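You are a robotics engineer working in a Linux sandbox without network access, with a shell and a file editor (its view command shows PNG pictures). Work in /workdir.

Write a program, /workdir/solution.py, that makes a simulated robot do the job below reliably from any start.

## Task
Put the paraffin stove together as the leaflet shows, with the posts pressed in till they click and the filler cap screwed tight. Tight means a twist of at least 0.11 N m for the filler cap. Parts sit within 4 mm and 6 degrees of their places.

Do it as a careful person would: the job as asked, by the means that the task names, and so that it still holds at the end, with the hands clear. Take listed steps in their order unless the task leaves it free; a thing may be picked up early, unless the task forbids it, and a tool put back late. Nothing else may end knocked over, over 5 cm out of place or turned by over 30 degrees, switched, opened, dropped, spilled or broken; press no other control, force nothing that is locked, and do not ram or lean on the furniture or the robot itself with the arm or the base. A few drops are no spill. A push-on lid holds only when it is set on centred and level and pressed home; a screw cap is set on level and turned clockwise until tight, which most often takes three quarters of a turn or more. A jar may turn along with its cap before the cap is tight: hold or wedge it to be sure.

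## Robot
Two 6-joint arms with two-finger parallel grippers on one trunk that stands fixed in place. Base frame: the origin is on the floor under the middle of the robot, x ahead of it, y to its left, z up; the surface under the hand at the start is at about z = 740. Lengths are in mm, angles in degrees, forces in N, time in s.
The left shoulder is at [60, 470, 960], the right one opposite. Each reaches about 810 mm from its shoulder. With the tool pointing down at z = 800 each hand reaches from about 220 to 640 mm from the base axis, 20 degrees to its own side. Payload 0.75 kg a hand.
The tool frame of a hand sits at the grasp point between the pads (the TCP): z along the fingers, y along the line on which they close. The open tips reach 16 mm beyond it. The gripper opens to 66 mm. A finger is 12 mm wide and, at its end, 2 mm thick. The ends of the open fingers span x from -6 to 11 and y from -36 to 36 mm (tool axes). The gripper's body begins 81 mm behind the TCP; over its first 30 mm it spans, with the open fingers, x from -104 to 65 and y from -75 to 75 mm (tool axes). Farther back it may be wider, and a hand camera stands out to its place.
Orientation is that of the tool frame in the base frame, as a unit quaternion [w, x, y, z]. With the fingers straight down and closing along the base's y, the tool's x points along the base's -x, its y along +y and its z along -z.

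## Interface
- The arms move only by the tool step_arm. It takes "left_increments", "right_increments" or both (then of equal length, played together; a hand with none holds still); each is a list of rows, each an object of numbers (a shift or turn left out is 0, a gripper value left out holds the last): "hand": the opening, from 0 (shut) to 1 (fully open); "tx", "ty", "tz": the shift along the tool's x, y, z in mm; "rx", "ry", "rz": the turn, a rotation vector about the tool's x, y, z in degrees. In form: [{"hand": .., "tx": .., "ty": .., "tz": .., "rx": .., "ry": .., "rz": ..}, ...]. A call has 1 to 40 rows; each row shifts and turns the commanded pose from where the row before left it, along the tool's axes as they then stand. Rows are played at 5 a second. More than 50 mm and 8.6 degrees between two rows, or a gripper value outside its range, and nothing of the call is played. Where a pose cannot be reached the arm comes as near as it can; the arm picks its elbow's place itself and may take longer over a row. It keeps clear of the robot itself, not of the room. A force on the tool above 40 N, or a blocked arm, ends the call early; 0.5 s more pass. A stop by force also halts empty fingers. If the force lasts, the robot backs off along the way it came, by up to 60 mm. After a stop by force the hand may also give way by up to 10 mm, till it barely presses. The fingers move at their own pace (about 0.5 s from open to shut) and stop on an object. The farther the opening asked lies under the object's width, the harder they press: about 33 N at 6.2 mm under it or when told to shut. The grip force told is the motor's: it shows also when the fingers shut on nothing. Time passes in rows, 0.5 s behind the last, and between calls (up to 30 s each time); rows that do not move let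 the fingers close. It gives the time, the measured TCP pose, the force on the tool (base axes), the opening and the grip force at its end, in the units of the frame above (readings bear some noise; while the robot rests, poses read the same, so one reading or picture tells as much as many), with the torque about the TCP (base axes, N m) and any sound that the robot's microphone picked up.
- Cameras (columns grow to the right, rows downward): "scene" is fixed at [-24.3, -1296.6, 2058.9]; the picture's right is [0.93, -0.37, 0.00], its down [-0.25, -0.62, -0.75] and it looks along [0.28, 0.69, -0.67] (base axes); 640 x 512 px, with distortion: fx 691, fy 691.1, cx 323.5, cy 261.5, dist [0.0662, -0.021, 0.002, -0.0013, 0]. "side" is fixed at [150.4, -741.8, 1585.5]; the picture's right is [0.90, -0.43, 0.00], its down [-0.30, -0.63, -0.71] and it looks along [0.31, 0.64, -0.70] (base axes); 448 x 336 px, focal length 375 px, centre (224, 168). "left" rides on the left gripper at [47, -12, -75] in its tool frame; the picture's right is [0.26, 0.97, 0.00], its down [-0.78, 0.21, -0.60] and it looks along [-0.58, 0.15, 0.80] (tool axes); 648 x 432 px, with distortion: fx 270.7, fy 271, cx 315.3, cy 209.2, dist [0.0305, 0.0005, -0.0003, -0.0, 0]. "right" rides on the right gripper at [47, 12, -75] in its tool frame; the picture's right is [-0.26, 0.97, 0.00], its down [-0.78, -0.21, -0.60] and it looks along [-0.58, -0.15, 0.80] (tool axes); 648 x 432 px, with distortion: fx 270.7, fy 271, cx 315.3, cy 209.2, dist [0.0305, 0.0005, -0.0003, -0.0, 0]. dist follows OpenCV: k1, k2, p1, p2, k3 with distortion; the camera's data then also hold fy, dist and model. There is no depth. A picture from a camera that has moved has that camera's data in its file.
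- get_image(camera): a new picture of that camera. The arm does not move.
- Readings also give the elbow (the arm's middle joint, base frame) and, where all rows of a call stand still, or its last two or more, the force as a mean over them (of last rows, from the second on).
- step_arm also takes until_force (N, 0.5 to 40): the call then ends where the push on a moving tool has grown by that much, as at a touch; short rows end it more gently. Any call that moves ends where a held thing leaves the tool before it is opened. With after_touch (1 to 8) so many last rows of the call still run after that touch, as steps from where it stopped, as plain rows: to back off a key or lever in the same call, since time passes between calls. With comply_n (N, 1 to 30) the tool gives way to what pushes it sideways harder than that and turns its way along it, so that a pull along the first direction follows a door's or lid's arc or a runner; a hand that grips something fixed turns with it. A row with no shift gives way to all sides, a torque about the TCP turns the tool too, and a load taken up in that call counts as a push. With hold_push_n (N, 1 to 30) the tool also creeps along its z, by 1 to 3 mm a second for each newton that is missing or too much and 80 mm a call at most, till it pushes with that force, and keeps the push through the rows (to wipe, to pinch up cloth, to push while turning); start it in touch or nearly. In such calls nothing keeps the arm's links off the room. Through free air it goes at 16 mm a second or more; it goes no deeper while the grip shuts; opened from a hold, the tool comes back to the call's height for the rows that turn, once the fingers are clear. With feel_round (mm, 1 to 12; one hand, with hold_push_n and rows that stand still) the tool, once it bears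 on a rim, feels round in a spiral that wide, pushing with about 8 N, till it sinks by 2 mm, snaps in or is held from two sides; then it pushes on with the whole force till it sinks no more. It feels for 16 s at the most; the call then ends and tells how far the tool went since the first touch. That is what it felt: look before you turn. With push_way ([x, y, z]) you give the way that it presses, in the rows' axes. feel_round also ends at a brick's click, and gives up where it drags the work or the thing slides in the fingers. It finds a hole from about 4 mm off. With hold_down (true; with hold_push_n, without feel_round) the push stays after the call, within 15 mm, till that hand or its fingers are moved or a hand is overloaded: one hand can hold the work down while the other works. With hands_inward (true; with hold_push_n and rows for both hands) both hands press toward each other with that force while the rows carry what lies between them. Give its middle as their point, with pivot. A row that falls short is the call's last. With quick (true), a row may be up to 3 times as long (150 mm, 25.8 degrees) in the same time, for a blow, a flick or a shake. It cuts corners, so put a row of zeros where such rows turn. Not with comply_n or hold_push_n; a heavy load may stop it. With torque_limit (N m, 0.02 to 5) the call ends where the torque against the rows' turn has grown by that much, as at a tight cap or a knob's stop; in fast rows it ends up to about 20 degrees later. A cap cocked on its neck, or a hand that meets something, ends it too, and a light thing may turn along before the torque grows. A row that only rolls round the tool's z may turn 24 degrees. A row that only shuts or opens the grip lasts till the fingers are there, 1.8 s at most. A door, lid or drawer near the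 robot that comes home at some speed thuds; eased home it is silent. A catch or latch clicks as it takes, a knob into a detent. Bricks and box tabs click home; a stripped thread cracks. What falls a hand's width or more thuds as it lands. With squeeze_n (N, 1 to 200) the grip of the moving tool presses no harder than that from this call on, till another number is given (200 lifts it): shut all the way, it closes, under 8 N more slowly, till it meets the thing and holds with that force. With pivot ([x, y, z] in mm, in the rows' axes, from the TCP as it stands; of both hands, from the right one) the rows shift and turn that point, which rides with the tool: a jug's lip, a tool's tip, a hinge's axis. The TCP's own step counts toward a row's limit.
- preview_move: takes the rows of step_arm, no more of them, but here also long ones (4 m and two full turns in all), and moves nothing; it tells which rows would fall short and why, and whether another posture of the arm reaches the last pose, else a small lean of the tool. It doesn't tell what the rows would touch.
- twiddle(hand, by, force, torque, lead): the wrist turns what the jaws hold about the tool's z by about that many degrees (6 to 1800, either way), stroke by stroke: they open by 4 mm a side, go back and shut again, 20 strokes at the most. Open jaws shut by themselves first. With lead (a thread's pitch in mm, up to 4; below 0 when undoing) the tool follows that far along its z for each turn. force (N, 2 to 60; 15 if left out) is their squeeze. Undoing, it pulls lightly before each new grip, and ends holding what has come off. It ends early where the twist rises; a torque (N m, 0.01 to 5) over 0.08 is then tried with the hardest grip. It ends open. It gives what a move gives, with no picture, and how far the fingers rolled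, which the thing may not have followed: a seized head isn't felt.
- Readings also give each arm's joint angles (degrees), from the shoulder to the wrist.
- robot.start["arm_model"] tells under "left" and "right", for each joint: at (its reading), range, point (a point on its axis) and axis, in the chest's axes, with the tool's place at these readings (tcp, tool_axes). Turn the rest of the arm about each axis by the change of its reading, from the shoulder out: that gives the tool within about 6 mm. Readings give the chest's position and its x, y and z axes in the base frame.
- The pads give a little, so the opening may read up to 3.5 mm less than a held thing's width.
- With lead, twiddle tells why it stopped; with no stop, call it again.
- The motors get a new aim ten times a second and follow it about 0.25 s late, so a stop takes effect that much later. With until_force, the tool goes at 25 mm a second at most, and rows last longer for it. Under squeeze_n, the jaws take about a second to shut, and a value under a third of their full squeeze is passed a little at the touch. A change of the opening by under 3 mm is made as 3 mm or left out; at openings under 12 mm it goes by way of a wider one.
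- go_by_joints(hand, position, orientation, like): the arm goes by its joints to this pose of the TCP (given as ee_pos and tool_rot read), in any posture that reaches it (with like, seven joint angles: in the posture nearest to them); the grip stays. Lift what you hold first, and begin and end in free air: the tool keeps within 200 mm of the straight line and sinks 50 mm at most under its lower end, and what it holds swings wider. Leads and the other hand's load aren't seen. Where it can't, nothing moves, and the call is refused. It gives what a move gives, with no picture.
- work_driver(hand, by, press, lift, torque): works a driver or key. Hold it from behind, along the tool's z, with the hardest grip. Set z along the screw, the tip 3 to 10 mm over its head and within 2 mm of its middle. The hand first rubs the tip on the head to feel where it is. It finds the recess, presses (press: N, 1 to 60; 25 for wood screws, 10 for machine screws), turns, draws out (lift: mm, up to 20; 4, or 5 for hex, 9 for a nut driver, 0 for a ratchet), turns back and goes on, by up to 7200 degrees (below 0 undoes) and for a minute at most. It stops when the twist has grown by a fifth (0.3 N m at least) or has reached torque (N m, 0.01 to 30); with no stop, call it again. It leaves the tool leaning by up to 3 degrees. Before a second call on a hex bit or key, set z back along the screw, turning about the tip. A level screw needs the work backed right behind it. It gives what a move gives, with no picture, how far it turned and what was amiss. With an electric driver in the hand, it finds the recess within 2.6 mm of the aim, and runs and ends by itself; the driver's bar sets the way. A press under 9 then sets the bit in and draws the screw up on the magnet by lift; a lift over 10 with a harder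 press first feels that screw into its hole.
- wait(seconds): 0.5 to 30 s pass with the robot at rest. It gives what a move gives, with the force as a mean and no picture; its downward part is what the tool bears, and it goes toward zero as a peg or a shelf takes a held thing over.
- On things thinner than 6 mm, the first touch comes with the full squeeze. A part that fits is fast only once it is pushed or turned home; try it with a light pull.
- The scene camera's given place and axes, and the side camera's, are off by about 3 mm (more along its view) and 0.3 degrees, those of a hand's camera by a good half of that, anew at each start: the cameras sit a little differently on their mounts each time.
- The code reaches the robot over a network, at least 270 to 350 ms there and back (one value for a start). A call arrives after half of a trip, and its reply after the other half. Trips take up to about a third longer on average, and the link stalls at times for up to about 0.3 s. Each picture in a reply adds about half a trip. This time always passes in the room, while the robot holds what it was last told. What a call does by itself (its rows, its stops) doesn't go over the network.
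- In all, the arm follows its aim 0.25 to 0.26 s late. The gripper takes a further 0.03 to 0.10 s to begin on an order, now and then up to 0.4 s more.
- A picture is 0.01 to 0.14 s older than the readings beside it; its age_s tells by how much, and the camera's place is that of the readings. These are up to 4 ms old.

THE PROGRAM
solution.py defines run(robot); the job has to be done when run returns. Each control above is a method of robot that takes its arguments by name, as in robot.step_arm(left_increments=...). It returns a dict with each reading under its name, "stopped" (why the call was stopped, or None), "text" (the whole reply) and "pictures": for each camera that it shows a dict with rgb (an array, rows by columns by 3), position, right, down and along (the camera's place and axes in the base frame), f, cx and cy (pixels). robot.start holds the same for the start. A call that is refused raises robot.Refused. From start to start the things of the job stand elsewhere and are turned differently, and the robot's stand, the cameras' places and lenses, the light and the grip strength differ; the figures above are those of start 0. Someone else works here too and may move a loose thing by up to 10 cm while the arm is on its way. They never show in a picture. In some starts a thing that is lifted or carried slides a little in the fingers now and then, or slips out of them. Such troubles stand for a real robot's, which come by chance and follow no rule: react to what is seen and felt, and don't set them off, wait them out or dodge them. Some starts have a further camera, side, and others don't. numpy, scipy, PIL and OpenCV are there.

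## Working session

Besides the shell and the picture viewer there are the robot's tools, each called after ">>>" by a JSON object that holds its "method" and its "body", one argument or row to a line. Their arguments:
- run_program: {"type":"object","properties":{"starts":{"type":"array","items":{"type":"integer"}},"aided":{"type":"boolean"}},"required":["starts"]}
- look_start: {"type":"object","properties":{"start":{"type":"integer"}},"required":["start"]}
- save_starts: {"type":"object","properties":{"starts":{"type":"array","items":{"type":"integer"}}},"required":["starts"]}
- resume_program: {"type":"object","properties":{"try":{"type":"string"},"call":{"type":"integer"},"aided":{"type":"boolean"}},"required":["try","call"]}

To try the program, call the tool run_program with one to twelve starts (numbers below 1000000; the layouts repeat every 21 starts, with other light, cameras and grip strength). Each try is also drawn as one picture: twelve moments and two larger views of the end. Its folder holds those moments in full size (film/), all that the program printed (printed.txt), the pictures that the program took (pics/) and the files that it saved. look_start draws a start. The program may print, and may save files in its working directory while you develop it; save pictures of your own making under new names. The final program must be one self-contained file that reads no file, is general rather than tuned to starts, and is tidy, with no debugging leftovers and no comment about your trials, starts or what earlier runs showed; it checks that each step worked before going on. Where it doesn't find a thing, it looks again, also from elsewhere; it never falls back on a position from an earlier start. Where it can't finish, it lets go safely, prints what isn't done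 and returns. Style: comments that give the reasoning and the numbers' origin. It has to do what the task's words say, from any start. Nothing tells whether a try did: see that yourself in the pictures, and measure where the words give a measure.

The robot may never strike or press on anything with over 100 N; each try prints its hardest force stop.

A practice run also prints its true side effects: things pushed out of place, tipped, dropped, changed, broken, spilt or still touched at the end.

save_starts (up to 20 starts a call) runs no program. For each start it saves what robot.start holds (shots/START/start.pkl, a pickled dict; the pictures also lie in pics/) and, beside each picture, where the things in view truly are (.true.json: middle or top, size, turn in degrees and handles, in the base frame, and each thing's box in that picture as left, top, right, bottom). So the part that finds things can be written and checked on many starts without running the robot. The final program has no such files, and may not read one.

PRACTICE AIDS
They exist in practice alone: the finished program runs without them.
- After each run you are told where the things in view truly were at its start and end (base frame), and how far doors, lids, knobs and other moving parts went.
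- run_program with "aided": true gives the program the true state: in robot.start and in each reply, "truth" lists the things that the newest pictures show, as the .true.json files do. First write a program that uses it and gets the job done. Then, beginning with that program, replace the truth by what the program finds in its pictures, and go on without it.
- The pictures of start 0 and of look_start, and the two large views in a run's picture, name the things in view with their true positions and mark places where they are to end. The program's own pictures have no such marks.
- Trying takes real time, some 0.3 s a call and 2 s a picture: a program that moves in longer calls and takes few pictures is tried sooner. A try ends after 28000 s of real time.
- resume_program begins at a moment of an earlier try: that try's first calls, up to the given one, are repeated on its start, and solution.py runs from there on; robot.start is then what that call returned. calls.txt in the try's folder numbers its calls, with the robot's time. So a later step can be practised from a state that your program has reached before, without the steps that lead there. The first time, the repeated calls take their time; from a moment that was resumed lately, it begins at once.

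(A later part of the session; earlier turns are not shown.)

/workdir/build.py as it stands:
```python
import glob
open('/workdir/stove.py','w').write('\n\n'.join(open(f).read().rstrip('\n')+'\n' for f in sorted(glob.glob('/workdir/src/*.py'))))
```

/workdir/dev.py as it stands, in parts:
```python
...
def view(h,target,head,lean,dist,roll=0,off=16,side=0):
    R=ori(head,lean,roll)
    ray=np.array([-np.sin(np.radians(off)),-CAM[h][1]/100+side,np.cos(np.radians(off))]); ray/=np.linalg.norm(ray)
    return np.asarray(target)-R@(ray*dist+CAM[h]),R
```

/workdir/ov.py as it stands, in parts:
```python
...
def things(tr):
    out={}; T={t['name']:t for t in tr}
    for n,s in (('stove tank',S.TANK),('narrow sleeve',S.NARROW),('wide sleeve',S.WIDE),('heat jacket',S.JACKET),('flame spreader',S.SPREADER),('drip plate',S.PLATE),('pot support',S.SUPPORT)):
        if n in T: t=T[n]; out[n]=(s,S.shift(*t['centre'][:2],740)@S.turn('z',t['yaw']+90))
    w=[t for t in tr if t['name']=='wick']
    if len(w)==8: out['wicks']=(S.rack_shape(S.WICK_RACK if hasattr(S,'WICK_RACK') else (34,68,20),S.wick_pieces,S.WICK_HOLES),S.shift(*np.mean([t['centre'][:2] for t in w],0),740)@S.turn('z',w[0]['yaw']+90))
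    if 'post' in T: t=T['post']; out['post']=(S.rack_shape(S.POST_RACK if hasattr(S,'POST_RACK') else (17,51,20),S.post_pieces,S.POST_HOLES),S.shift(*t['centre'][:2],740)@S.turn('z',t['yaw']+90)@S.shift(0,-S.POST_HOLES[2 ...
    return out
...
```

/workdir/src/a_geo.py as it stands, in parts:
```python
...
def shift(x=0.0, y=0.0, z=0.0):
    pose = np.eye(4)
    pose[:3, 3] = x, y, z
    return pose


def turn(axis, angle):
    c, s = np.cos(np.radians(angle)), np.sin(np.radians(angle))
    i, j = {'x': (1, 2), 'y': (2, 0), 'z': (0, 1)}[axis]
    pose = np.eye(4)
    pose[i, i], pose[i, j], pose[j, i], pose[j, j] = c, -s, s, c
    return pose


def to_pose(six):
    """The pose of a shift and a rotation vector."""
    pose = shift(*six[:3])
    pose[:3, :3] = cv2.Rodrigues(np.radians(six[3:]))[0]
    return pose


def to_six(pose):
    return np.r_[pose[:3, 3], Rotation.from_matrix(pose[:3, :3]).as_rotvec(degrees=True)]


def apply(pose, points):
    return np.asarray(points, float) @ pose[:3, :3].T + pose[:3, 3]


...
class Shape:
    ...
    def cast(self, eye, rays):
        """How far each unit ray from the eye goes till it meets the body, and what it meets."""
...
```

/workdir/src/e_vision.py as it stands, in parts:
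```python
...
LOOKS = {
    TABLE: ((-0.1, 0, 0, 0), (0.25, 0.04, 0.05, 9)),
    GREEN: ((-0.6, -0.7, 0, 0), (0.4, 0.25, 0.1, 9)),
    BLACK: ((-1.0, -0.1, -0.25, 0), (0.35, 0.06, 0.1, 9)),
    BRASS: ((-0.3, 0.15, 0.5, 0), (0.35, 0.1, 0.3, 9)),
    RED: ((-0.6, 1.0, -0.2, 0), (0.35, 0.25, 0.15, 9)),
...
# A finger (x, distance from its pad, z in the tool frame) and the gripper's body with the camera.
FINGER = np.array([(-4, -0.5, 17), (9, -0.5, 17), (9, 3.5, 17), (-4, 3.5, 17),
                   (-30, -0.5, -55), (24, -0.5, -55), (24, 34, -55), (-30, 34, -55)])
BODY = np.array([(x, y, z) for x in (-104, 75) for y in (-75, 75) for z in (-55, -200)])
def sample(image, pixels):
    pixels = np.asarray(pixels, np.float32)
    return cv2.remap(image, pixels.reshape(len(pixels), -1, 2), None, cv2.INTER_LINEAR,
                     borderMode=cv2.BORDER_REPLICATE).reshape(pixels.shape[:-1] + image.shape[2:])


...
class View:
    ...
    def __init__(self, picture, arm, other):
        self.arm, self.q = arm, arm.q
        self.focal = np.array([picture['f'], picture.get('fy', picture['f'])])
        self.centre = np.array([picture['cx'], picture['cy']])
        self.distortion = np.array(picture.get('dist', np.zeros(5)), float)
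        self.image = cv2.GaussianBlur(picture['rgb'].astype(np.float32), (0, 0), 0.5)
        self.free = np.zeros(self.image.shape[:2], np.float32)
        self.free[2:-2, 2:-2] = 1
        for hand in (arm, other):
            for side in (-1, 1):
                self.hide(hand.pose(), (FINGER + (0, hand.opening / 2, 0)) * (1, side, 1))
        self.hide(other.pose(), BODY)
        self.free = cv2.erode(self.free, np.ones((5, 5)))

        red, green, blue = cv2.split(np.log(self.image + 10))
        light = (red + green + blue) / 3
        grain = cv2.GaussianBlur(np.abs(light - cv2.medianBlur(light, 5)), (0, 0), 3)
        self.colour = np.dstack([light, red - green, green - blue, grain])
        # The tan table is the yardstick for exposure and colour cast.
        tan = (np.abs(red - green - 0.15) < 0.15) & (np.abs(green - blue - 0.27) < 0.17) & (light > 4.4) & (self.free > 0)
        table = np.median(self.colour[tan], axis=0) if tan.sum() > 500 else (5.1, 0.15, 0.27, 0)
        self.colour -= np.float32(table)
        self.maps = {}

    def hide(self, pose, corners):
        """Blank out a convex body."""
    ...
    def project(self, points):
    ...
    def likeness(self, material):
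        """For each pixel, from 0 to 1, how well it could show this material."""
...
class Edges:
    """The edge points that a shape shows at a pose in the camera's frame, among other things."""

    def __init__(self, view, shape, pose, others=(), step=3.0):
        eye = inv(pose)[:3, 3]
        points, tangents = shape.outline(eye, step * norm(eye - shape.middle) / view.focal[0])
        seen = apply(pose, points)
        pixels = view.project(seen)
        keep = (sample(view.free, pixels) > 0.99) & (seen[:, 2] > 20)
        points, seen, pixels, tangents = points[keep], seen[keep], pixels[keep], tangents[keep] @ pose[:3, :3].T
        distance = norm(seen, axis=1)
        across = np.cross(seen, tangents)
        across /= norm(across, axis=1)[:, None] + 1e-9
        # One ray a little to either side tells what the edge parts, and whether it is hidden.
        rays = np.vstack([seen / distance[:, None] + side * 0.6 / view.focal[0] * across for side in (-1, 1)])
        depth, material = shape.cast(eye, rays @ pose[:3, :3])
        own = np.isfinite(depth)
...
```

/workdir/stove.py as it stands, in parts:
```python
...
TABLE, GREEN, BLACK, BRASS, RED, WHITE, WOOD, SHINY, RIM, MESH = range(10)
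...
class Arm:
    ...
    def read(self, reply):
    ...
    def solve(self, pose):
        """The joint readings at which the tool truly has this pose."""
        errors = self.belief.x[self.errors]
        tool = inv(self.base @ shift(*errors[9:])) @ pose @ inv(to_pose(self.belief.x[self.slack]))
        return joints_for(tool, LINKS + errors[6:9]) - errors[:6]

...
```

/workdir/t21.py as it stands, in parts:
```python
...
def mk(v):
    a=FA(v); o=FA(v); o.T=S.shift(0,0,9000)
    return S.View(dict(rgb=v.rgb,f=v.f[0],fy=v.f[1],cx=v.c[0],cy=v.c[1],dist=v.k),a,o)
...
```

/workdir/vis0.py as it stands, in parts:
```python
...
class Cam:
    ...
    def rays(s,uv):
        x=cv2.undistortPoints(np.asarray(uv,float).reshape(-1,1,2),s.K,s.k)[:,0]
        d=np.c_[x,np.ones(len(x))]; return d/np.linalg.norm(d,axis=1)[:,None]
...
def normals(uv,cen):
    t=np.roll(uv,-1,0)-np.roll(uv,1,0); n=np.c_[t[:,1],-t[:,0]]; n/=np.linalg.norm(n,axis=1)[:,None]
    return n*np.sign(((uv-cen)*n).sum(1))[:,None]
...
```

View /workdir/v/a.png

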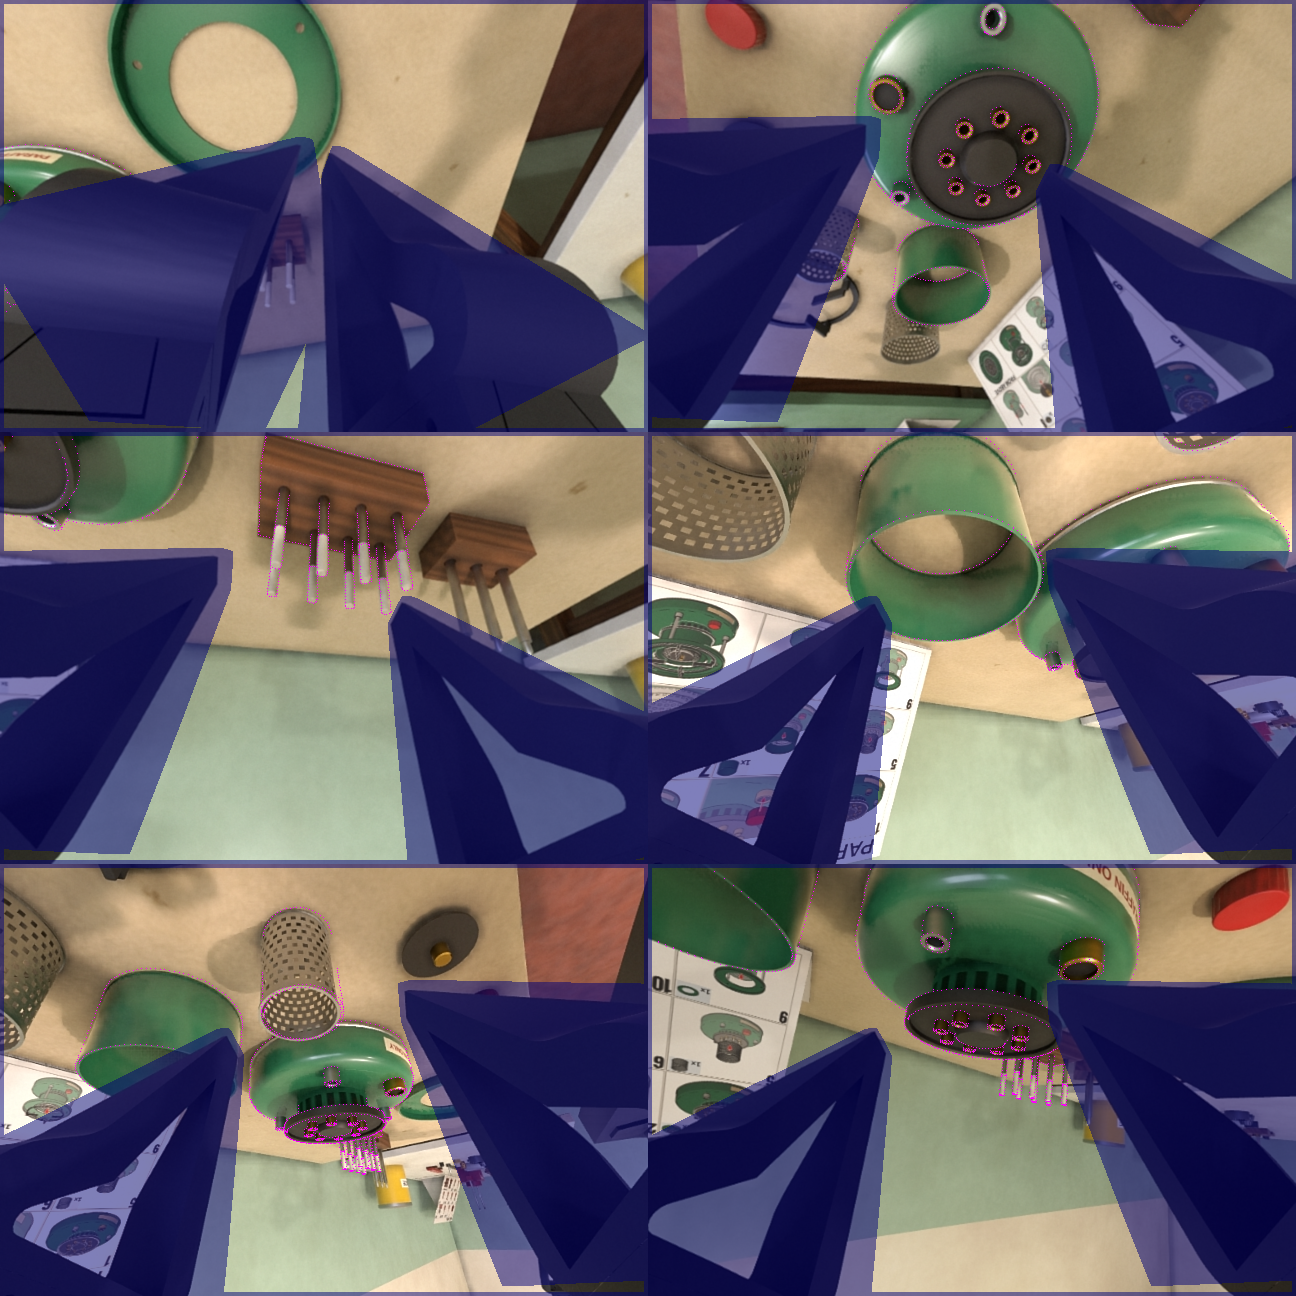

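```bash
cd /workdir && python3 - <<'E'
s=open('src/e_vision.py').read()
s=s.replace("""FINGER = np.array([(-4, -0.5, 17), (9, -0.5, 17), (9, 3.5, 17), (-4, 3.5, 17),
                   (-30, -0.5, -55), (24, -0.5, -55), (24, 34, -55), (-30, 34, -55)])""","""FINGER = np.array([(-3, 0, 16.5), (8.5, 0, 16.5), (8.5, 3, 16.5), (-3, 3, 16.5),
                   (-30, 0, -55), (24, 0, -55), (24, 34, -55), (-30, 34, -55)])
CARRIER = np.array([(x, y, z) for x in (-30, 24) for y in (14, 52) for z in (-36, -70)])""")
s=s.replace("""                self.hide(hand.pose(), (FINGER + (0, hand.opening / 2, 0)) * (1, side, 1))
""","""                for corners in (FINGER, CARRIER):
                    self.hide(hand.pose(), (corners + (0, hand.opening / 2, 0)) * (1, side, 1))
""")
s+='''
    def slopes(self, view, pose):
        """How many pixels each point moves along its normal for a small change of the pose."""
        moved = [view.project(apply(pose @ to_pose(1e-2 * unit), self.points)) for unit in np.eye(6)]
        return (((np.array(moved) - self.pixels) * self.normals).sum(2) * 1e2).T

    def candidates(self, view, reach):
        """The six likeliest edges along each normal: how far off they lie, and their worth (0 to 1)."""
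        steps = np.arange(-reach - 2, reach + 2.1, 0.5)
        line = self.pixels[:, None] + steps[:, None] * self.normals[:, None]
        beside = 1.2 * self.normals[:, None, ::-1] * (1, -1)
        colour = sum(sample(view.image, line + k * beside) for k in (-1, 0, 1)) / 3
        jump = norm(colour[:, 5:-1] - colour[:, 1:-5], axis=2)
        before, here, after = jump[:, :-2], jump[:, 1:-1], jump[:, 2:]
        contrast = here / (colour[:, 4:-4].mean(2) + 40)
        worth = contrast ** 2 / (contrast ** 2 + 0.12 ** 2) * (here > before) * (here >= after)
        for side, part in enumerate((slice(1, -7), slice(7, -1))):
            for material in np.unique(self.material[side]):
                rows = self.material[side] == material
                like = sample(view.likeness(material), line[rows, part])
                # What lies behind a body is less certain than the body itself.
                worth[rows] *= np.where(self.own[side, rows, None], 0.1 + 0.9 * like, 0.5 + 0.5 * like)
        worth *= sample(view.free, line[:, 4:-4]) > 0.5
        offsets = steps[4:-4] + 0.25 * np.clip((before - after) / np.minimum(before - 2 * here + after, -1e-6), -1, 1)
        best = np.argsort(-worth * (1 - 0.3 * np.abs(offsets) / reach), axis=1)[:, :6]
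        return np.take_along_axis(offsets, best, 1), np.take_along_axis(worth, best, 1)


def match(view, shape, pose, prior, others, guess=None):
    """Fit a shape's edges to the picture, near a pose with this covariance. Gives a score from 0 to 1,
    the change of the pose and the information that the edges hold on it."""
    random = np.random.default_rng(0)
    change = np.zeros(6) if guess is None else guess
    stiffness, score, information = inv(prior), 0.0, np.zeros((6, 6))
    for again in range(4):
        now = pose @ to_pose(change)
        edges = Edges(view, shape, now, others)
        if len(edges.points) < 12:
            return 0.0, change, np.zeros((6, 6))
        # Steps are taken in the frame of the pose as it now stands; this turns them into changes.
        into = np.array([to_six(to_pose(change) @ to_pose(1e-2 * unit)) - change for unit in np.eye(6)]).T * 1e2
        slopes = edges.slopes(view, now) @ inv(into)
        # Search widely by drawing poses, but no farther than the edges' slopes hold (about 7 pixels).
        cov = inv(stiffness + slopes.T @ slopes / len(slopes) / (7.0, 3.0, 1.5, 1.5)[again] ** 2)
        spread = np.sqrt(np.einsum('ij,jk,ik->i', slopes, cov, slopes))
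        offsets, worth = edges.candidates(view, int(np.clip(3 * np.percentile(spread, 90), 4, 24)))
        step, few = np.zeros(6), slice(None, None, 1 + len(slopes) // 250)
        while True:
            width = np.sqrt(np.trace(slopes @ cov @ slopes.T) / len(slopes))
            if width < 0.7:
                break
            draws = np.vstack([step, step + random.standard_normal((500, 6)) @ np.linalg.cholesky(cov).T])
            miss = np.float32(draws @ slopes[few].T)[:, :, None] - np.float32(offsets[few])
            fit = (np.float32(worth[few]) / (1 + np.square(miss / np.float32(0.6 + 0.4 * width)))).max(2).mean(1)
            merit = 100 * fit - 0.5 * (((change + draws) @ stiffness) * (change + draws)).sum(1)
            best = draws[np.argsort(-merit)[:20]]
            step, cov = best[:5].mean(0), 0.5 * np.cov(best.T) + 0.2 * cov
        # Least squares on the nearest edges. Blur makes each kind of edge lie a little off; that
        # offset is fitted along and left out again.
        kinds = np.unique(edges.material[0] * 16 + edges.material[1], return_inverse=True)[1]
        full = np.c_[slopes, np.eye(kinds.max() + 1)[kinds]]
        step = np.r_[step, np.zeros(kinds.max() + 1)]
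        held = np.eye(len(step)) / 0.35 ** 2
        held[:6, :6] = stiffness
        for width in (1.2, 0.9, 0.7, 0.6, 0.6):
            miss = offsets - (full @ step)[:, None]
            weights = worth / (1 + (miss / width) ** 2) ** 2
            pick = np.arange(len(full)), weights.argmax(1)
            # Neighbouring points err alike, so that many count for no more than 100 of 0.5 pixels each.
            weight = weights[pick] * min(1, 100 / len(full)) / 0.5 ** 2
            normal = full.T * weight @ full + held
            step += np.linalg.solve(normal, full.T @ (weight * miss[pick]) - held @ (step + np.pad(change, (0, len(step) - 6))))
        change = change + step[:6]
        score = (worth / (1 + (offsets - (full @ step)[:, None]) ** 2)).max(1).mean()
        information = inv(inv(normal)[:6, :6]) - stiffness
        if np.sqrt(np.mean((slopes @ step[:6]) ** 2)) < 0.8:
            break
    return score, change, information


def search(view, shape, period, floor, reach):
    """Likely poses of a shape that stands on a plane (in the camera's frame), within reach of its
    origin, best first. This goes by colour alone: the body's just inside its edges, not so outside."""
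    maps = np.zeros((len(LOOKS),) + view.free.shape, np.float32)
    for material in {piece[0] for piece in shape.lathes + shape.boxes} - {SHINY, RIM}:
        maps[material] = cv2.GaussianBlur(view.likeness(material) * (1 - view.likeness(TABLE)) * view.free, (0, 0), 1.5)
    height, width = view.free.shape
    fine = np.linspace(-0.45, 0.45, 10)
    cell = min(70.0, 2.0 * reach)
    moves = np.array([(a * cell, b * cell, 0) for a in fine for b in fine])
    cells = np.arange(-np.ceil(reach / cell - 0.5), np.ceil(reach / cell - 0.5) + 1) * cell
    found = []
    for x, y in ((x, y) for x in cells for y in cells if np.hypot(x, y) < reach + cell / 2):
        here = floor @ shift(x, y)
        middle = apply(here, shape.middle)
        pixel = view.project(middle)
        if middle[2] < 60 or norm(middle) > 650 or not (-40 < pixel[0] < width + 40 and -40 < pixel[1] < height - 80):
            continue
        for yaw in np.arange(0, max(period, 1), 15):
            pose = here @ turn('z', yaw)
            edges = Edges(view, shape, pose, step=9, masked=False)
            telling = (edges.material[0] != edges.material[1]) & ~np.isin(edges.material[0], (SHINY, RIM))
            pixels = view.project(apply(pose, edges.points[telling]) + (moves @ floor[:3, :3].T)[:, None])
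            like = []
            for side in (-2.5, 3.5):
                u, v = np.int32(pixels + side * edges.normals[telling] + 0.5).transpose(2, 0, 1)
                u, v = u.clip(0, width - 1), v.clip(0, height - 1)
                like.append(maps[edges.material[0, telling], v, u])
            shown = view.free[v, u]
            merit = ((like[0] - like[1]) * shown).sum(1) / (shown.sum(1) + 0.3 * telling.sum() + 1)
            found.append((merit.max(), here @ shift(*moves[merit.argmax()]) @ turn('z', yaw)))
    return sorted(found, key=lambda entry: -entry[0])
'''
s=s.replace("others=(), step=3.0):","others=(), step=3.0, masked=True):")
s=s.replace("keep = (sample(view.free, pixels) > 0.99) & (seen[:, 2] > 20)","keep = ((sample(view.free, pixels) > 0.99) | (not masked)) & (seen[:, 2] > 20)")
open('src/e_vision.py','w').write(s)
E
python3 build.py; cat > t22.py <<'E'
from t21 import *
import time
np.set_printoptions(precision=2,suppress=True,linewidth=200)
acc=defaultdict(list); R=defaultdict(list)
for i,v in enumerate(V):
    if v.tag=='finger' or (v.tag=='tank' and i%3): continue
    w=mk(v); th=things(v.truth); C=S.inv(w.pose())
    n='stove tank' if v.tag=='tank' else v.tag
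    if n not in th: continue
    s,T=th[n]; oth=[(s2,C@T2) for m,(s2,T2) in th.items() if m!=n]
    t=time.time(); sc,ch,H=S.match(w,s,C@T,np.diag([4,4,3,.5,.5,2.])**2,oth); t=time.time()-t
    R[n].append([sc,*ch,t])
    if sc==0: continue
    E=S.Edges(w,s,C@T@S.to_pose(ch),oth)
    for side,o in((0,-1.5),(1,1.5)):
        c=S.sample(w.colour,E.pixels+o*E.normals)
        for m in np.unique(E.material[side]):
            k=(E.material[side]==m)&(E.own[side]|(m==0))
            acc[m].append(c[k])
for n in R: print(n); print(np.array(R[n])[:9])
for m in sorted(acc):
    c=np.vstack(acc[m]); p=np.percentile(c,[16,50,84],axis=0); print('TABLE GREEN BLACK BRASS RED WHITE WOOD SHINY RIM MESH'.split()[m],len(c),p[1],(p[2]-p[0])/2)
E
python3 t22.py
```

```text
stove tank
[[ 0.32  0.15 -0.3  -0.61 -0.08  0.06  0.06  0.12]
 [ 0.33  0.22 -0.23 -0.78  0.   -0.03  0.08  0.09]
 [ 0.3   0.42 -0.43 -0.55 -0.2  -0.04 -0.05  0.1 ]
 [ 0.26  0.64 -0.02 -0.38  0.14 -0.26  0.19  0.11]
 [ 0.3   0.67 -0.51 -0.65 -0.29 -0.14 -0.24  0.1 ]
 [ 0.29  0.09 -0.17 -0.28  0.03 -0.01  0.05  0.11]
 [ 0.25  0.43 -0.6  -0.5  -0.26 -0.12 -0.11  0.11]
 [ 0.3   0.65 -0.47 -0.68 -0.18 -0.11  0.03  0.09]
 [ 0.3   0.11 -0.4  -0.47  0.    0.08 -0.04  0.1 ]]
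drip plate
[[ 0.42  2.44  0.84  0.22 -0.29  0.31 -0.57  0.08]
 [ 0.47  1.62  0.99 -0.01 -0.05  0.04 -0.15  0.1 ]
 [ 0.45  1.37  0.81 -0.44 -0.11  0.18 -0.22  0.08]
 [ 0.39  2.    0.8   0.65 -0.26  0.5   0.2   0.07]
 [ 0.49  0.48  0.3   0.37 -0.   -0.12 -0.01  0.06]
 [ 0.47  0.72  1.27  0.07  0.23 -0.11  0.31  0.1 ]
 [ 0.4   0.7   0.93  0.39 -0.11  0.68 -0.87  0.07]
 [ 0.51 -0.53  0.06  0.14  0.03  0.06 -0.89  0.07]
 [ 0.46 -0.07  1.62 -0.45  0.43  0.06 -0.38  0.08]]
wicks
[[ 0.63  1.64 -0.92 -1.63 -0.12  0.14  0.11  0.12]
 [ 0.56  1.57 -0.64 -0.71 -0.18 -0.34  0.11  0.12]
 [ 0.6   2.22 -0.16 -1.25 -0.32 -0.34  0.2   0.12]
 [ 0.58  0.96  0.11  0.6   0.12 -0.49 -0.39  0.07]
 [ 0.59  1.56  0.44  0.2  -0.04 -0.37 -0.41  0.11]
 [ 0.56  0.04  0.41 -0.26  0.12 -0.3   0.28  0.07]
 [ 0.57  0.77  1.19 -1.    0.08 -0.46  0.32  0.1 ]]
post
[[ 0.55  4.36 -0.45 -3.31 -0.07 -0.06  0.25  0.07]
 [ 0.63  1.67 -0.27 -6.09 -0.11  0.58  0.38  0.08]
 [ 0.6   0.93 -1.12  0.32 -0.17 -0.16 -0.42  0.07]
 [ 0.63  0.25  0.92 -2.05  0.17  0.27 -0.63  0.04]
 [ 0.55 -0.55  0.71 -2.47  0.01  0.19 -0.07  0.08]
 [ 0.61 -0.16  1.74 -3.22  0.45  0.07 -0.43  0.08]]
heat jacket
[[ 0.45  2.51  1.04 -0.75  0.03  0.01  0.    0.09]
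 [ 0.47  2.45  1.48 -0.66  0.03  0.14 -0.    0.07]
 [ 0.44  3.1   1.14 -0.83  0.08  0.11  0.    0.08]
 [ 0.44 -0.05 -0.08 -0.91 -0.02  0.03  0.    0.05]
 [ 0.43 -0.43  0.05 -0.79 -0.03  0.18 -0.    0.04]
 [ 0.42  0.11 -0.14 -1.01 -0.01  0.29  0.    0.05]
 [ 0.42  0.28 -0.31 -0.96 -0.09 -0.02  0.    0.06]
 [ 0.42  0.26  0.48 -0.54 -0.11  0.11 -0.    0.04]
 [ 0.43  0.95  0.17 -0.99  0.01  0.23  0.    0.05]]
wide sleeve
[[ 0.57  3.51  0.31 -0.    0.12  0.08  0.    0.09]
 [ 0.65  3.69  0.16  0.26  0.21 -0.01  0.    0.1 ]
 [ 0.59  3.59 -0.06 -0.04  0.11 -0.01  0.    0.09]
 [ 0.55 -1.37  0.28 -0.19  0.04  0.23  0.    0.08]
 [ 0.66 -1.52  0.65 -0.13  0.09  0.25 -0.    0.1 ]
 [ 0.58 -1.45  0.36 -0.35  0.03  0.19  0.    0.08]
 [ 0.56  0.42 -0.69  0.16 -0.04  0.21 -0.    0.08]
 [ 0.67  0.34 -0.74  0.28 -0.07  0.11  0.    0.1 ]
 [ 0.55  0.56 -0.57  0.07 -0.01  0.    0.    0.06]]
narrow sleeve
[[ 0.66  2.69 -1.05 -0.07 -0.14 -0.03 -0.    0.08]
 [ 0.68  2.45 -0.84 -0.16 -0.08  0.13 -0.    0.1 ]
 [ 0.63  2.29 -0.8   0.23  0.07  0.03 -0.    0.1 ]
 [ 0.76 -0.19  1.25  0.   -0.07  0.08 -0.    0.07]
 [ 0.63  0.5   0.99 -0.34 -0.26 -0.27  0.    0.07]
 [ 0.56  0.81  0.59 -0.53 -0.56 -0.28  0.    0.06]
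 [ 0.61  0.26 -0.66  0.36 -0.14  0.18 -0.    0.05]
 [ 0.61  0.19 -0.69  0.06 -0.16  0.13  0.    0.07]
 [ 0.57 -0.31 -0.13  0.39 -0.05  0.08  0.    0.07]]
flame spreader
[[ 0.24  1.06 -1.98  0.8   0.04  0.05 -0.    0.08]
 [ 0.22  1.53 -1.86 -0.24  0.01  0.01 -0.    0.08]
 [ 0.19  2.07 -1.82 -0.15  0.02 -0.06  0.    0.08]
 [ 0.3  -0.79  0.66  0.2   0.03 -0.11  0.    0.07]
 [ 0.23 -0.4   1.12  0.1  -0.05  0.   -0.    0.08]
 [ 0.23  0.08  0.88 -0.13 -0.08  0.03  0.    0.06]
 [ 0.24  0.35  0.6   1.1   0.11 -0.03 -0.    0.05]
 [ 0.22  0.4   1.    0.35 -0.16  0.01 -0.    0.07]
 [ 0.2   0.53  0.98  0.34  0.02  0.01  0.    0.07]]
pot support
[[ 0.38  2.53 -0.5   1.25  0.18  0.03  0.4   0.09]
 [ 0.35  2.23 -1.39  0.64 -0.12  0.27  0.38  0.11]
 [ 0.36  1.34 -0.26  0.67  0.01  0.03  0.49  0.1 ]
 [ 0.38 -1.79  1.41  1.34  0.17  0.12 -0.05  0.09]
 [ 0.35 -2.32  0.58  0.38 -0.15  0.25 -0.1   0.11]
 [ 0.35 -2.63  1.53  0.12  0.2   0.16  0.09  0.1 ]
 [ 0.37 -0.16 -0.29  1.51  0.1   0.08 -0.33  0.05]
 [ 0.35 -0.99 -1.12  0.92 -0.14  0.18 -0.37  0.11]
 [ 0.34 -1.78  0.72  0.59  0.06  0.08 -0.33  0.11]]
TABLE 810 [-0.31 -0.01 -0.01  0.01] [0.33 0.03 0.03 0.01]
GREEN 15107 [-0.55 -0.37  0.07  0.01] [0.3  0.16 0.06 0.02]
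BLACK 33216 [-1.04 -0.02 -0.05  0.04] [0.32 0.1  0.2  0.06]
BRASS 13415 [-0.58  0.1   0.39  0.15] [0.28 0.04 0.13 0.06]
WHITE 2068 [ 0.13 -0.06 -0.13  0.02] [0.18 0.02 0.05 0.01]
WOOD 2935 [-0.74  0.22  0.07  0.02] [0.19 0.05 0.04 0.01]
SHINY 10975 [-1.18  0.1   0.23  0.04] [0.54 0.17 0.31 0.05]
RIM 6093 [-0.11 -0.08 -0.09  0.05] [0.17 0.03 0.04 0.04]
MESH 3322 [-0.48 -0.01 -0.02  0.03] [0.23 0.02 0.05 0.02]
```

```bash
cd /workdir && cat > t23.py <<'E'
from t21 import *
np.set_printoptions(precision=2,suppress=True,linewidth=200)
NM='TABLE GREEN BLACK BRASS RED WHITE WOOD SHINY RIM MESH'.split()
acc=defaultdict(list); res=defaultdict(list)
for i,v in enumerate(V):
    if v.tag=='finger' or (v.tag=='tank' and i%2): continue
    w=mk(v); th=things(v.truth); C=S.inv(w.pose())
    n='stove tank' if v.tag=='tank' else v.tag
    if n not in th: continue
    s,T=th[n]; oth=[(s2,C@T2) for m,(s2,T2) in th.items() if m!=n]
    sc,ch,H=S.match(w,s,C@T,np.diag([4,4,3,.5,.5,2.])**2,oth)
    if sc==0: continue
    P=C@T@S.to_pose(ch); E=S.Edges(w,s,P,oth)
    off,wo=E.candidates(w,4); k=(wo/(1+(off/2.5)**2)).argmax(1); a=np.arange(len(k)); off,wo=off[a,k],wo[a,k]
    mm=np.linalg.norm(S.apply(P,E.points),axis=1)/270
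    for j in range(len(k)):
        p=E.points[j]; r=np.hypot(*p[:2])
        key=(n,NM[E.material[0,j]],NM[E.material[1,j]])
        ring=[q for q in s.rings if abs(np.hypot(p[0]-q[0],p[1]-q[1])-q[2])<.01 and abs(p[2]-q[3])<.01]
        res[key+((round(ring[0][2],1),round(ring[0][3],1)) if ring else ('line',round(p[2]/20)*20))].append((off[j],wo[j],mm[j]))
    # interior
    yy,xx=np.mgrid[0:432:2,0:648:2]; d=v.rays(np.c_[xx.ravel(),yy.ravel()])
    dep,mat=s.cast(S.inv(P)[:3,3],d@P[:3,:3]); own=np.isfinite(dep)
    for s2,P2 in oth: d2,m2=s2.cast(S.inv(P2)[:3,3],d@P2[:3,:3]); own&=~(d2<dep)
    lab=np.where(own&(w.free[::2,::2].ravel()>0),mat,-1).reshape(yy.shape)
    for m in np.unique(lab)[1:]:
        k=cv2.erode((lab==m).astype(np.uint8),np.ones((3,3)))>0; acc[n,m].append(w.colour[::2,::2][k][::3])
for n,m in sorted(acc):
    c=np.vstack(acc[n,m])
    if len(c)>10: p=np.percentile(c,[5,16,50,84,95],axis=0); print(n,NM[m],len(c),p[2],(p[3]-p[1])/2,p[0],p[4])
for k in sorted(res,key=str):
    r=np.array(res[k]); g=r[:,1]>.15
    if len(r)>60 and g.sum()>3: print(k,len(r),'worth %.2f off %.2f px sd %.2f'%(r[:,1].mean(),np.median(r[g,0]),1.5*np.median(abs(r[g,0]-np.median(r[g,0])))))
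E
python3 t23.py
```

```text
drip plate GREEN 21102 [-0.56 -0.5   0.08  0.  ] [0.3  0.22 0.04 0.01] [-1.35 -0.95  0.04  0.  ] [-0.41 -0.37  0.2   0.02]
drip plate SHINY 36 [-0.49  0.01 -0.01  0.03] [0.39 0.02 0.02 0.01] [-1.3  -0.04 -0.03  0.02] [-0.39  0.04  0.05  0.06]
flame spreader BLACK 1953 [-0.87 -0.02 -0.07  0.  ] [0.08 0.02 0.03 0.01] [-1.05 -0.06 -0.12  0.  ] [-0.78  0.   -0.02  0.02]
flame spreader BRASS 65 [-0.39  0.18  0.78  0.03] [0.06 0.02 0.06 0.01] [-0.49  0.14  0.64  0.01] [-0.3   0.19  0.84  0.06]
flame spreader SHINY 52 [-1.34  0.17  0.68  0.04] [0.14 0.03 0.13 0.01] [-1.5   0.11  0.54  0.02] [-1.06  0.22  1.07  0.08]
heat jacket GREEN 13456 [-0.5  -0.38  0.11  0.  ] [0.24 0.18 0.04 0.01] [-1.   -0.82  0.04 -0.  ] [-0.19 -0.11  0.2   0.03]
narrow sleeve MESH 4020 [-0.44 -0.   -0.02  0.06] [0.2  0.02 0.04 0.04] [-0.77 -0.06 -0.1   0.02] [-0.14  0.03  0.05  0.13]
post WOOD 2269 [-0.6   0.27  0.1   0.01] [0.11 0.03 0.04 0.01] [-0.8   0.21  0.04  0.  ] [-0.44  0.31  0.16  0.02]
post SHINY 679 [-0.48  0.04 -0.01  0.01] [0.22 0.09 0.04 0.01] [-1.01 -0.05 -0.1   0.  ] [-0.31  0.21  0.05  0.03]
pot support BLACK 5415 [-0.93 -0.08 -0.19  0.02] [0.2  0.02 0.05 0.01] [-1.34 -0.12 -0.28  0.  ] [-0.7  -0.03 -0.11  0.06]
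stove tank GREEN 114429 [-0.57 -0.51  0.08  0.  ] [0.26 0.2  0.06 0.  ] [-1.34 -0.9  -0.04 -0.  ] [-0.17 -0.26  0.18  0.02]
stove tank BLACK 92079 [-1.01 -0.04 -0.12  0.01] [0.2  0.03 0.05 0.01] [-1.46 -0.11 -0.21  0.  ] [-0.75  0.01 -0.02  0.06]
stove tank BRASS 118 [-0.41  0.13  0.56  0.04] [0.18 0.05 0.13 0.02] [-0.67  0.01  0.37  0.02] [0.03 0.18 0.79 0.08]
stove tank SHINY 4275 [-1.23 -0.1   0.55  0.02] [0.45 0.36 0.39 0.03] [-1.85 -0.68 -0.05  0.  ] [-0.56  0.22  0.99  0.09]
stove tank RIM 333 [-0.07 -0.07 -0.12  0.02] [0.12 0.01 0.05 0.02] [-0.52 -0.1  -0.2   0.  ] [ 0.05 -0.05 -0.05  0.05]
wicks WHITE 609 [ 0.15 -0.06 -0.13  0.01] [0.12 0.02 0.03 0.01] [-0.06 -0.1  -0.18 -0.  ] [ 0.34 -0.04 -0.08  0.03]
wicks WOOD 5065 [-0.67  0.25  0.09  0.01] [0.12 0.03 0.04 0.01] [-0.91  0.19  0.03  0.  ] [-0.48  0.29  0.15  0.02]
wicks SHINY 450 [-0.72  0.11  0.    0.02] [0.24 0.07 0.05 0.01] [-1.11  0.01 -0.07  0.01] [-0.42  0.21  0.08  0.05]
wide sleeve MESH 8283 [-0.4   0.    0.    0.05] [0.19 0.02 0.04 0.03] [-0.76 -0.05 -0.08  0.02] [-0.15  0.03  0.07  0.13]
('drip plate', 'GREEN', 'GREEN', np.float64(117.0), np.float64(17.0)) 579 worth 0.57 off -0.64 px sd 0.33
('drip plate', 'GREEN', 'GREEN', np.float64(68.0), np.float64(0.0)) 765 worth 0.49 off -0.60 px sd 0.27
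('drip plate', 'GREEN', 'GREEN', np.float64(68.0), np.float64(3.0)) 390 worth 0.51 off -0.70 px sd 0.33
('drip plate', 'GREEN', 'SHINY', np.float64(4.0), np.float64(3.1)) 281 worth 0.66 off -0.11 px sd 0.68
('flame spreader', 'BLACK', 'BLACK', np.float64(30.5), np.float64(6.0)) 179 worth 0.30 off 0.07 px sd 1.33
('flame spreader', 'BLACK', 'BLACK', np.float64(30.5), np.float64(9.5)) 385 worth 0.29 off 0.10 px sd 0.13
('flame spreader', 'BLACK', 'TABLE', np.float64(30.5), np.float64(6.0)) 153 worth 0.36 off -0.05 px sd 0.50
('flame spreader', 'BRASS', 'BLACK', np.float64(7.0), np.float64(24.0)) 89 worth 0.19 off -0.87 px sd 0.34
('heat jacket', 'GREEN', 'GREEN', 'line', 80) 123 worth 0.50 off 0.10 px sd 0.28
('heat jacket', 'GREEN', 'GREEN', np.int64(64), np.int64(0)) 467 worth 0.33 off -0.11 px sd 0.30
('heat jacket', 'GREEN', 'GREEN', np.int64(64), np.int64(80)) 357 worth 0.51 off 0.01 px sd 0.16
('heat jacket', 'GREEN', 'GREEN', np.int64(66), np.int64(0)) 144 worth 0.47 off -0.07 px sd 0.24
('heat jacket', 'GREEN', 'GREEN', np.int64(66), np.int64(80)) 540 worth 0.57 off 0.03 px sd 0.27
('heat jacket', 'GREEN', 'TABLE', np.int64(66), np.int64(0)) 78 worth 0.75 off 0.15 px sd 0.18
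('heat jacket', 'GREEN', 'TABLE', np.int64(66), np.int64(80)) 157 worth 0.67 off -0.10 px sd 0.15
('narrow sleeve', 'MESH', 'MESH', 'line', 40) 74 worth 0.77 off -1.47 px sd 0.42
('narrow sleeve', 'MESH', 'MESH', 'line', 60) 84 worth 0.82 off -1.51 px sd 0.26
('narrow sleeve', 'MESH', 'MESH', np.int64(27), np.int64(0)) 81 worth 0.72 off -0.18 px sd 0.59
('narrow sleeve', 'MESH', 'MESH', np.int64(29), np.int64(0)) 237 worth 0.77 off -0.03 px sd 0.39
('narrow sleeve', 'RIM', 'GREEN', np.int64(29), np.int64(80)) 123 worth 0.70 off 0.40 px sd 0.28
('narrow sleeve', 'RIM', 'MESH', 'line', 80) 69 worth 0.74 off 0.14 px sd 0.25
('narrow sleeve', 'RIM', 'MESH', np.int64(27), np.int64(80)) 559 worth 0.84 off 0.17 px sd 0.19
('narrow sleeve', 'RIM', 'MESH', np.int64(29), np.int64(80)) 431 worth 0.73 off 0.13 px sd 0.23
('post', 'SHINY', 'SHINY', 'line', 100) 206 worth 0.85 off -0.17 px sd 0.14
('post', 'SHINY', 'SHINY', 'line', 120) 227 worth 0.85 off -0.17 px sd 0.16
('post', 'SHINY', 'SHINY', 'line', 80) 175 worth 0.84 off -0.19 px sd 0.20
('post', 'SHINY', 'SHINY', np.float64(3.0), np.float64(140.0)) 137 worth 0.69 off 0.18 px sd 0.69
('post', 'SHINY', 'SHINY', np.float64(5.0), np.float64(131.0)) 98 worth 0.84 off -0.15 px sd 0.38
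('post', 'SHINY', 'WOOD', 'line', 40) 72 worth 0.64 off 1.07 px sd 0.58
('post', 'SHINY', 'WOOD', 'line', 60) 168 worth 0.51 off -0.06 px sd 0.54
('post', 'WOOD', 'SHINY', 'line', 0) 186 worth 0.67 off -0.20 px sd 0.30
('post', 'WOOD', 'SHINY', 'line', 20) 61 worth 0.78 off -0.21 px sd 0.88
('post', 'WOOD', 'SHINY', 'line', 40) 257 worth 0.69 off -0.48 px sd 1.52
('pot support', 'BLACK', 'BLACK', 'line', 0) 88 worth 0.46 off 0.04 px sd 0.58
('pot support', 'BLACK', 'BLACK', 'line', 20) 1059 worth 0.45 off -0.34 px sd 0.31
('pot support', 'BLACK', 'BLACK', 'line', 40) 943 worth 0.45 off -0.22 px sd 0.25
('pot support', 'BLACK', 'BLACK', np.int64(83), np.int64(0)) 608 worth 0.38 off -0.85 px sd 0.62
('pot support', 'BLACK', 'BLACK', np.int64(83), np.int64(8)) 147 worth 0.42 off -0.49 px sd 0.55
('pot support', 'BLACK', 'BLACK', np.int64(92), np.int64(8)) 608 worth 0.49 off -0.44 px sd 0.17
('stove tank', 'BLACK', 'BLACK', 'line', 100) 406 worth 0.55 off 0.02 px sd 0.84
('stove tank', 'BLACK', 'BLACK', np.float64(22.2), np.float64(101.4)) 1247 worth 0.52 off -0.01 px sd 0.28
('stove tank', 'BLACK', 'BLACK', np.float64(67.3), np.float64(96.0)) 442 worth 0.50 off -0.04 px sd 0.90
('stove tank', 'BLACK', 'BLACK', np.float64(68.7), np.float64(99.4)) 2292 worth 0.54 off -0.17 px sd 0.36
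('stove tank', 'BLACK', 'BLACK', np.float64(70.6), np.float64(98.5)) 140 worth 0.49 off -2.19 px sd 1.79
('stove tank', 'BLACK', 'BRASS', np.float64(10.5), np.float64(70.0)) 975 worth 0.23 off -0.12 px sd 0.53
('stove tank', 'BLACK', 'BRASS', np.float64(4.4), np.float64(101.0)) 7186 worth 0.09 off -1.67 px sd 0.47
('stove tank', 'BLACK', 'GREEN', 'line', 100) 372 worth 0.55 off -0.21 px sd 0.31
('stove tank', 'BLACK', 'GREEN', np.float64(68.7), np.float64(99.4)) 2083 worth 0.40 off 0.08 px sd 0.42
('stove tank', 'BLACK', 'GREEN', np.float64(70.6), np.float64(88.5)) 3168 worth 0.28 off -0.09 px sd 0.27
('stove tank', 'BLACK', 'GREEN', np.float64(70.6), np.float64(98.5)) 4658 worth 0.46 off -0.15 px sd 0.31
('stove tank', 'BLACK', 'RIM', np.float64(5.3), np.float64(73.0)) 1599 worth 0.39 off -0.19 px sd 1.23
('stove tank', 'BLACK', 'RIM', np.float64(70.6), np.float64(98.5)) 97 worth 0.70 off -0.02 px sd 0.56
('stove tank', 'BLACK', 'SHINY', np.float64(22.2), np.float64(101.4)) 403 worth 0.30 off 0.01 px sd 0.14
('stove tank', 'BLACK', 'SHINY', np.float64(6.6), np.float64(92.0)) 3283 worth 0.24 off 0.54 px sd 0.27
('stove tank', 'BLACK', 'SHINY', np.float64(70.6), np.float64(98.5)) 188 worth 0.51 off -0.32 px sd 0.75
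('stove tank', 'BLACK', 'WOOD', np.float64(68.7), np.float64(99.4)) 291 worth 0.52 off -0.21 px sd 0.50
('stove tank', 'BLACK', 'WOOD', np.float64(70.6), np.float64(98.5)) 386 worth 0.52 off -0.41 px sd 0.47
('stove tank', 'BRASS', 'BLACK', 'line', 100) 846 worth 0.29 off -0.19 px sd 0.27
('stove tank', 'BRASS', 'BLACK', np.float64(4.4), np.float64(101.0)) 185 worth 0.14 off 3.88 px sd 0.38
('stove tank', 'BRASS', 'BLACK', np.float64(6.6), np.float64(101.0)) 5128 worth 0.27 off 0.21 px sd 0.33
('stove tank', 'BRASS', 'GREEN', 'line', 60) 150 worth 0.41 off -0.51 px sd 0.67
('stove tank', 'BRASS', 'GREEN', np.float64(13.5), np.float64(70.0)) 832 worth 0.45 off -0.49 px sd 0.60
('stove tank', 'BRASS', 'SHINY', np.float64(13.5), np.float64(70.0)) 432 worth 0.32 off -0.50 px sd 1.40
('stove tank', 'BRASS', 'SHINY', np.float64(6.6), np.float64(101.0)) 3145 worth 0.32 off -0.05 px sd 0.27
('stove tank', 'GREEN', 'GREEN', 'line', 20) 74 worth 0.31 off -0.72 px sd 1.29
('stove tank', 'GREEN', 'GREEN', 'line', 40) 474 worth 0.49 off -0.37 px sd 0.72
('stove tank', 'GREEN', 'GREEN', 'line', 60) 157 worth 0.57 off -0.28 px sd 0.34
('stove tank', 'GREEN', 'GREEN', np.float64(113.0), np.float64(55.0)) 1240 worth 0.56 off -0.36 px sd 0.56
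('stove tank', 'GREEN', 'GREEN', np.float64(117.0), np.float64(50.5)) 2007 worth 0.56 off -0.27 px sd 0.39
('stove tank', 'GREEN', 'GREEN', np.float64(120.0), np.float64(0.0)) 253 worth 0.25 off -0.31 px sd 1.18
('stove tank', 'GREEN', 'GREEN', np.float64(120.0), np.float64(44.0)) 1657 worth 0.53 off -0.52 px sd 0.73
('stove tank', 'GREEN', 'SHINY', np.float64(13.5), np.float64(55.0)) 409 worth 0.23 off 0.30 px sd 0.33
('stove tank', 'GREEN', 'SHINY', np.float64(9.0), np.float64(55.0)) 634 worth 0.34 off -0.00 px sd 0.43
('stove tank', 'GREEN', 'TABLE', np.float64(120.0), np.float64(0.0)) 81 worth 0.28 off -0.71 px sd 0.88
('stove tank', 'RIM', 'GREEN', 'line', 80) 235 worth 0.72 off -0.11 px sd 0.39
('stove tank', 'RIM', 'GREEN', np.float64(9.0), np.float64(73.0)) 1534 worth 0.63 off 0.08 px sd 0.37
('stove tank', 'SHINY', 'BLACK', 'line', 100) 1226 worth 0.18 off -0.21 px sd 0.43
('stove tank', 'SHINY', 'GREEN', 'line', 60) 800 worth 0.49 off -0.11 px sd 0.82
('stove tank', 'SHINY', 'RIM', np.float64(9.0), np.float64(73.0)) 718 worth 0.67 off 0.06 px sd 0.24
('wicks', 'SHINY', 'SHINY', 'line', 60) 128 worth 0.91 off -0.19 px sd 0.26
('wicks', 'SHINY', 'SHINY', 'line', 80) 200 worth 0.83 off -0.21 px sd 0.37
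('wicks', 'SHINY', 'WOOD', 'line', 40) 216 worth 0.52 off 0.56 px sd 1.19
('wicks', 'SHINY', 'WOOD', 'line', 60) 467 worth 0.60 off -0.22 px sd 0.69
('wicks', 'SHINY', 'WOOD', 'line', 80) 199 worth 0.69 off -0.65 px sd 1.14
('wicks', 'WHITE', 'SHINY', 'line', 100) 617 worth 0.69 off -0.00 px sd 0.52
('wicks', 'WHITE', 'SHINY', 'line', 120) 299 worth 0.67 off -0.15 px sd 0.63
('wicks', 'WHITE', 'SHINY', 'line', 80) 93 worth 0.69 off -0.12 px sd 0.51
('wicks', 'WHITE', 'SHINY', np.float64(4.0), np.float64(120.0)) 368 worth 0.64 off -0.23 px sd 0.46
('wicks', 'WHITE', 'SHINY', np.float64(4.0), np.float64(86.0)) 314 worth 0.78 off 0.51 px sd 0.60
('wicks', 'WHITE', 'WOOD', 'line', 100) 85 worth 0.79 off 0.01 px sd 0.19
('wicks', 'WHITE', 'WOOD', 'line', 80) 68 worth 0.75 off -0.13 px sd 0.28
('wicks', 'WOOD', 'SHINY', 'line', 0) 415 worth 0.78 off 0.50 px sd 0.17
('wicks', 'WOOD', 'SHINY', 'line', 20) 90 worth 0.81 off 1.17 px sd 0.23
('wicks', 'WOOD', 'SHINY', 'line', 40) 439 worth 0.81 off 0.77 px sd 0.28
('wide sleeve', 'MESH', 'MESH', 'line', 60) 79 worth 0.74 off -1.46 px sd 0.43
('wide sleeve', 'MESH', 'MESH', np.int64(46), np.int64(0)) 277 worth 0.66 off -0.04 px sd 1.03
('wide sleeve', 'MESH', 'MESH', np.int64(48), np.int64(0)) 265 worth 0.78 off 0.10 px sd 0.26
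('wide sleeve', 'RIM', 'MESH', 'line', 80) 70 worth 0.74 off 0.16 px sd 0.20
('wide sleeve', 'RIM', 'MESH', np.int64(46), np.int64(80)) 945 worth 0.86 off 0.09 px sd 0.21
('wide sleeve', 'RIM', 'MESH', np.int64(48), np.int64(80)) 836 worth 0.64 off 0.04 px sd 0.50
('wide sleeve', 'RIM', 'TABLE', np.int64(48), np.int64(80)) 115 worth 0.55 off -1.09 px sd 1.60
```

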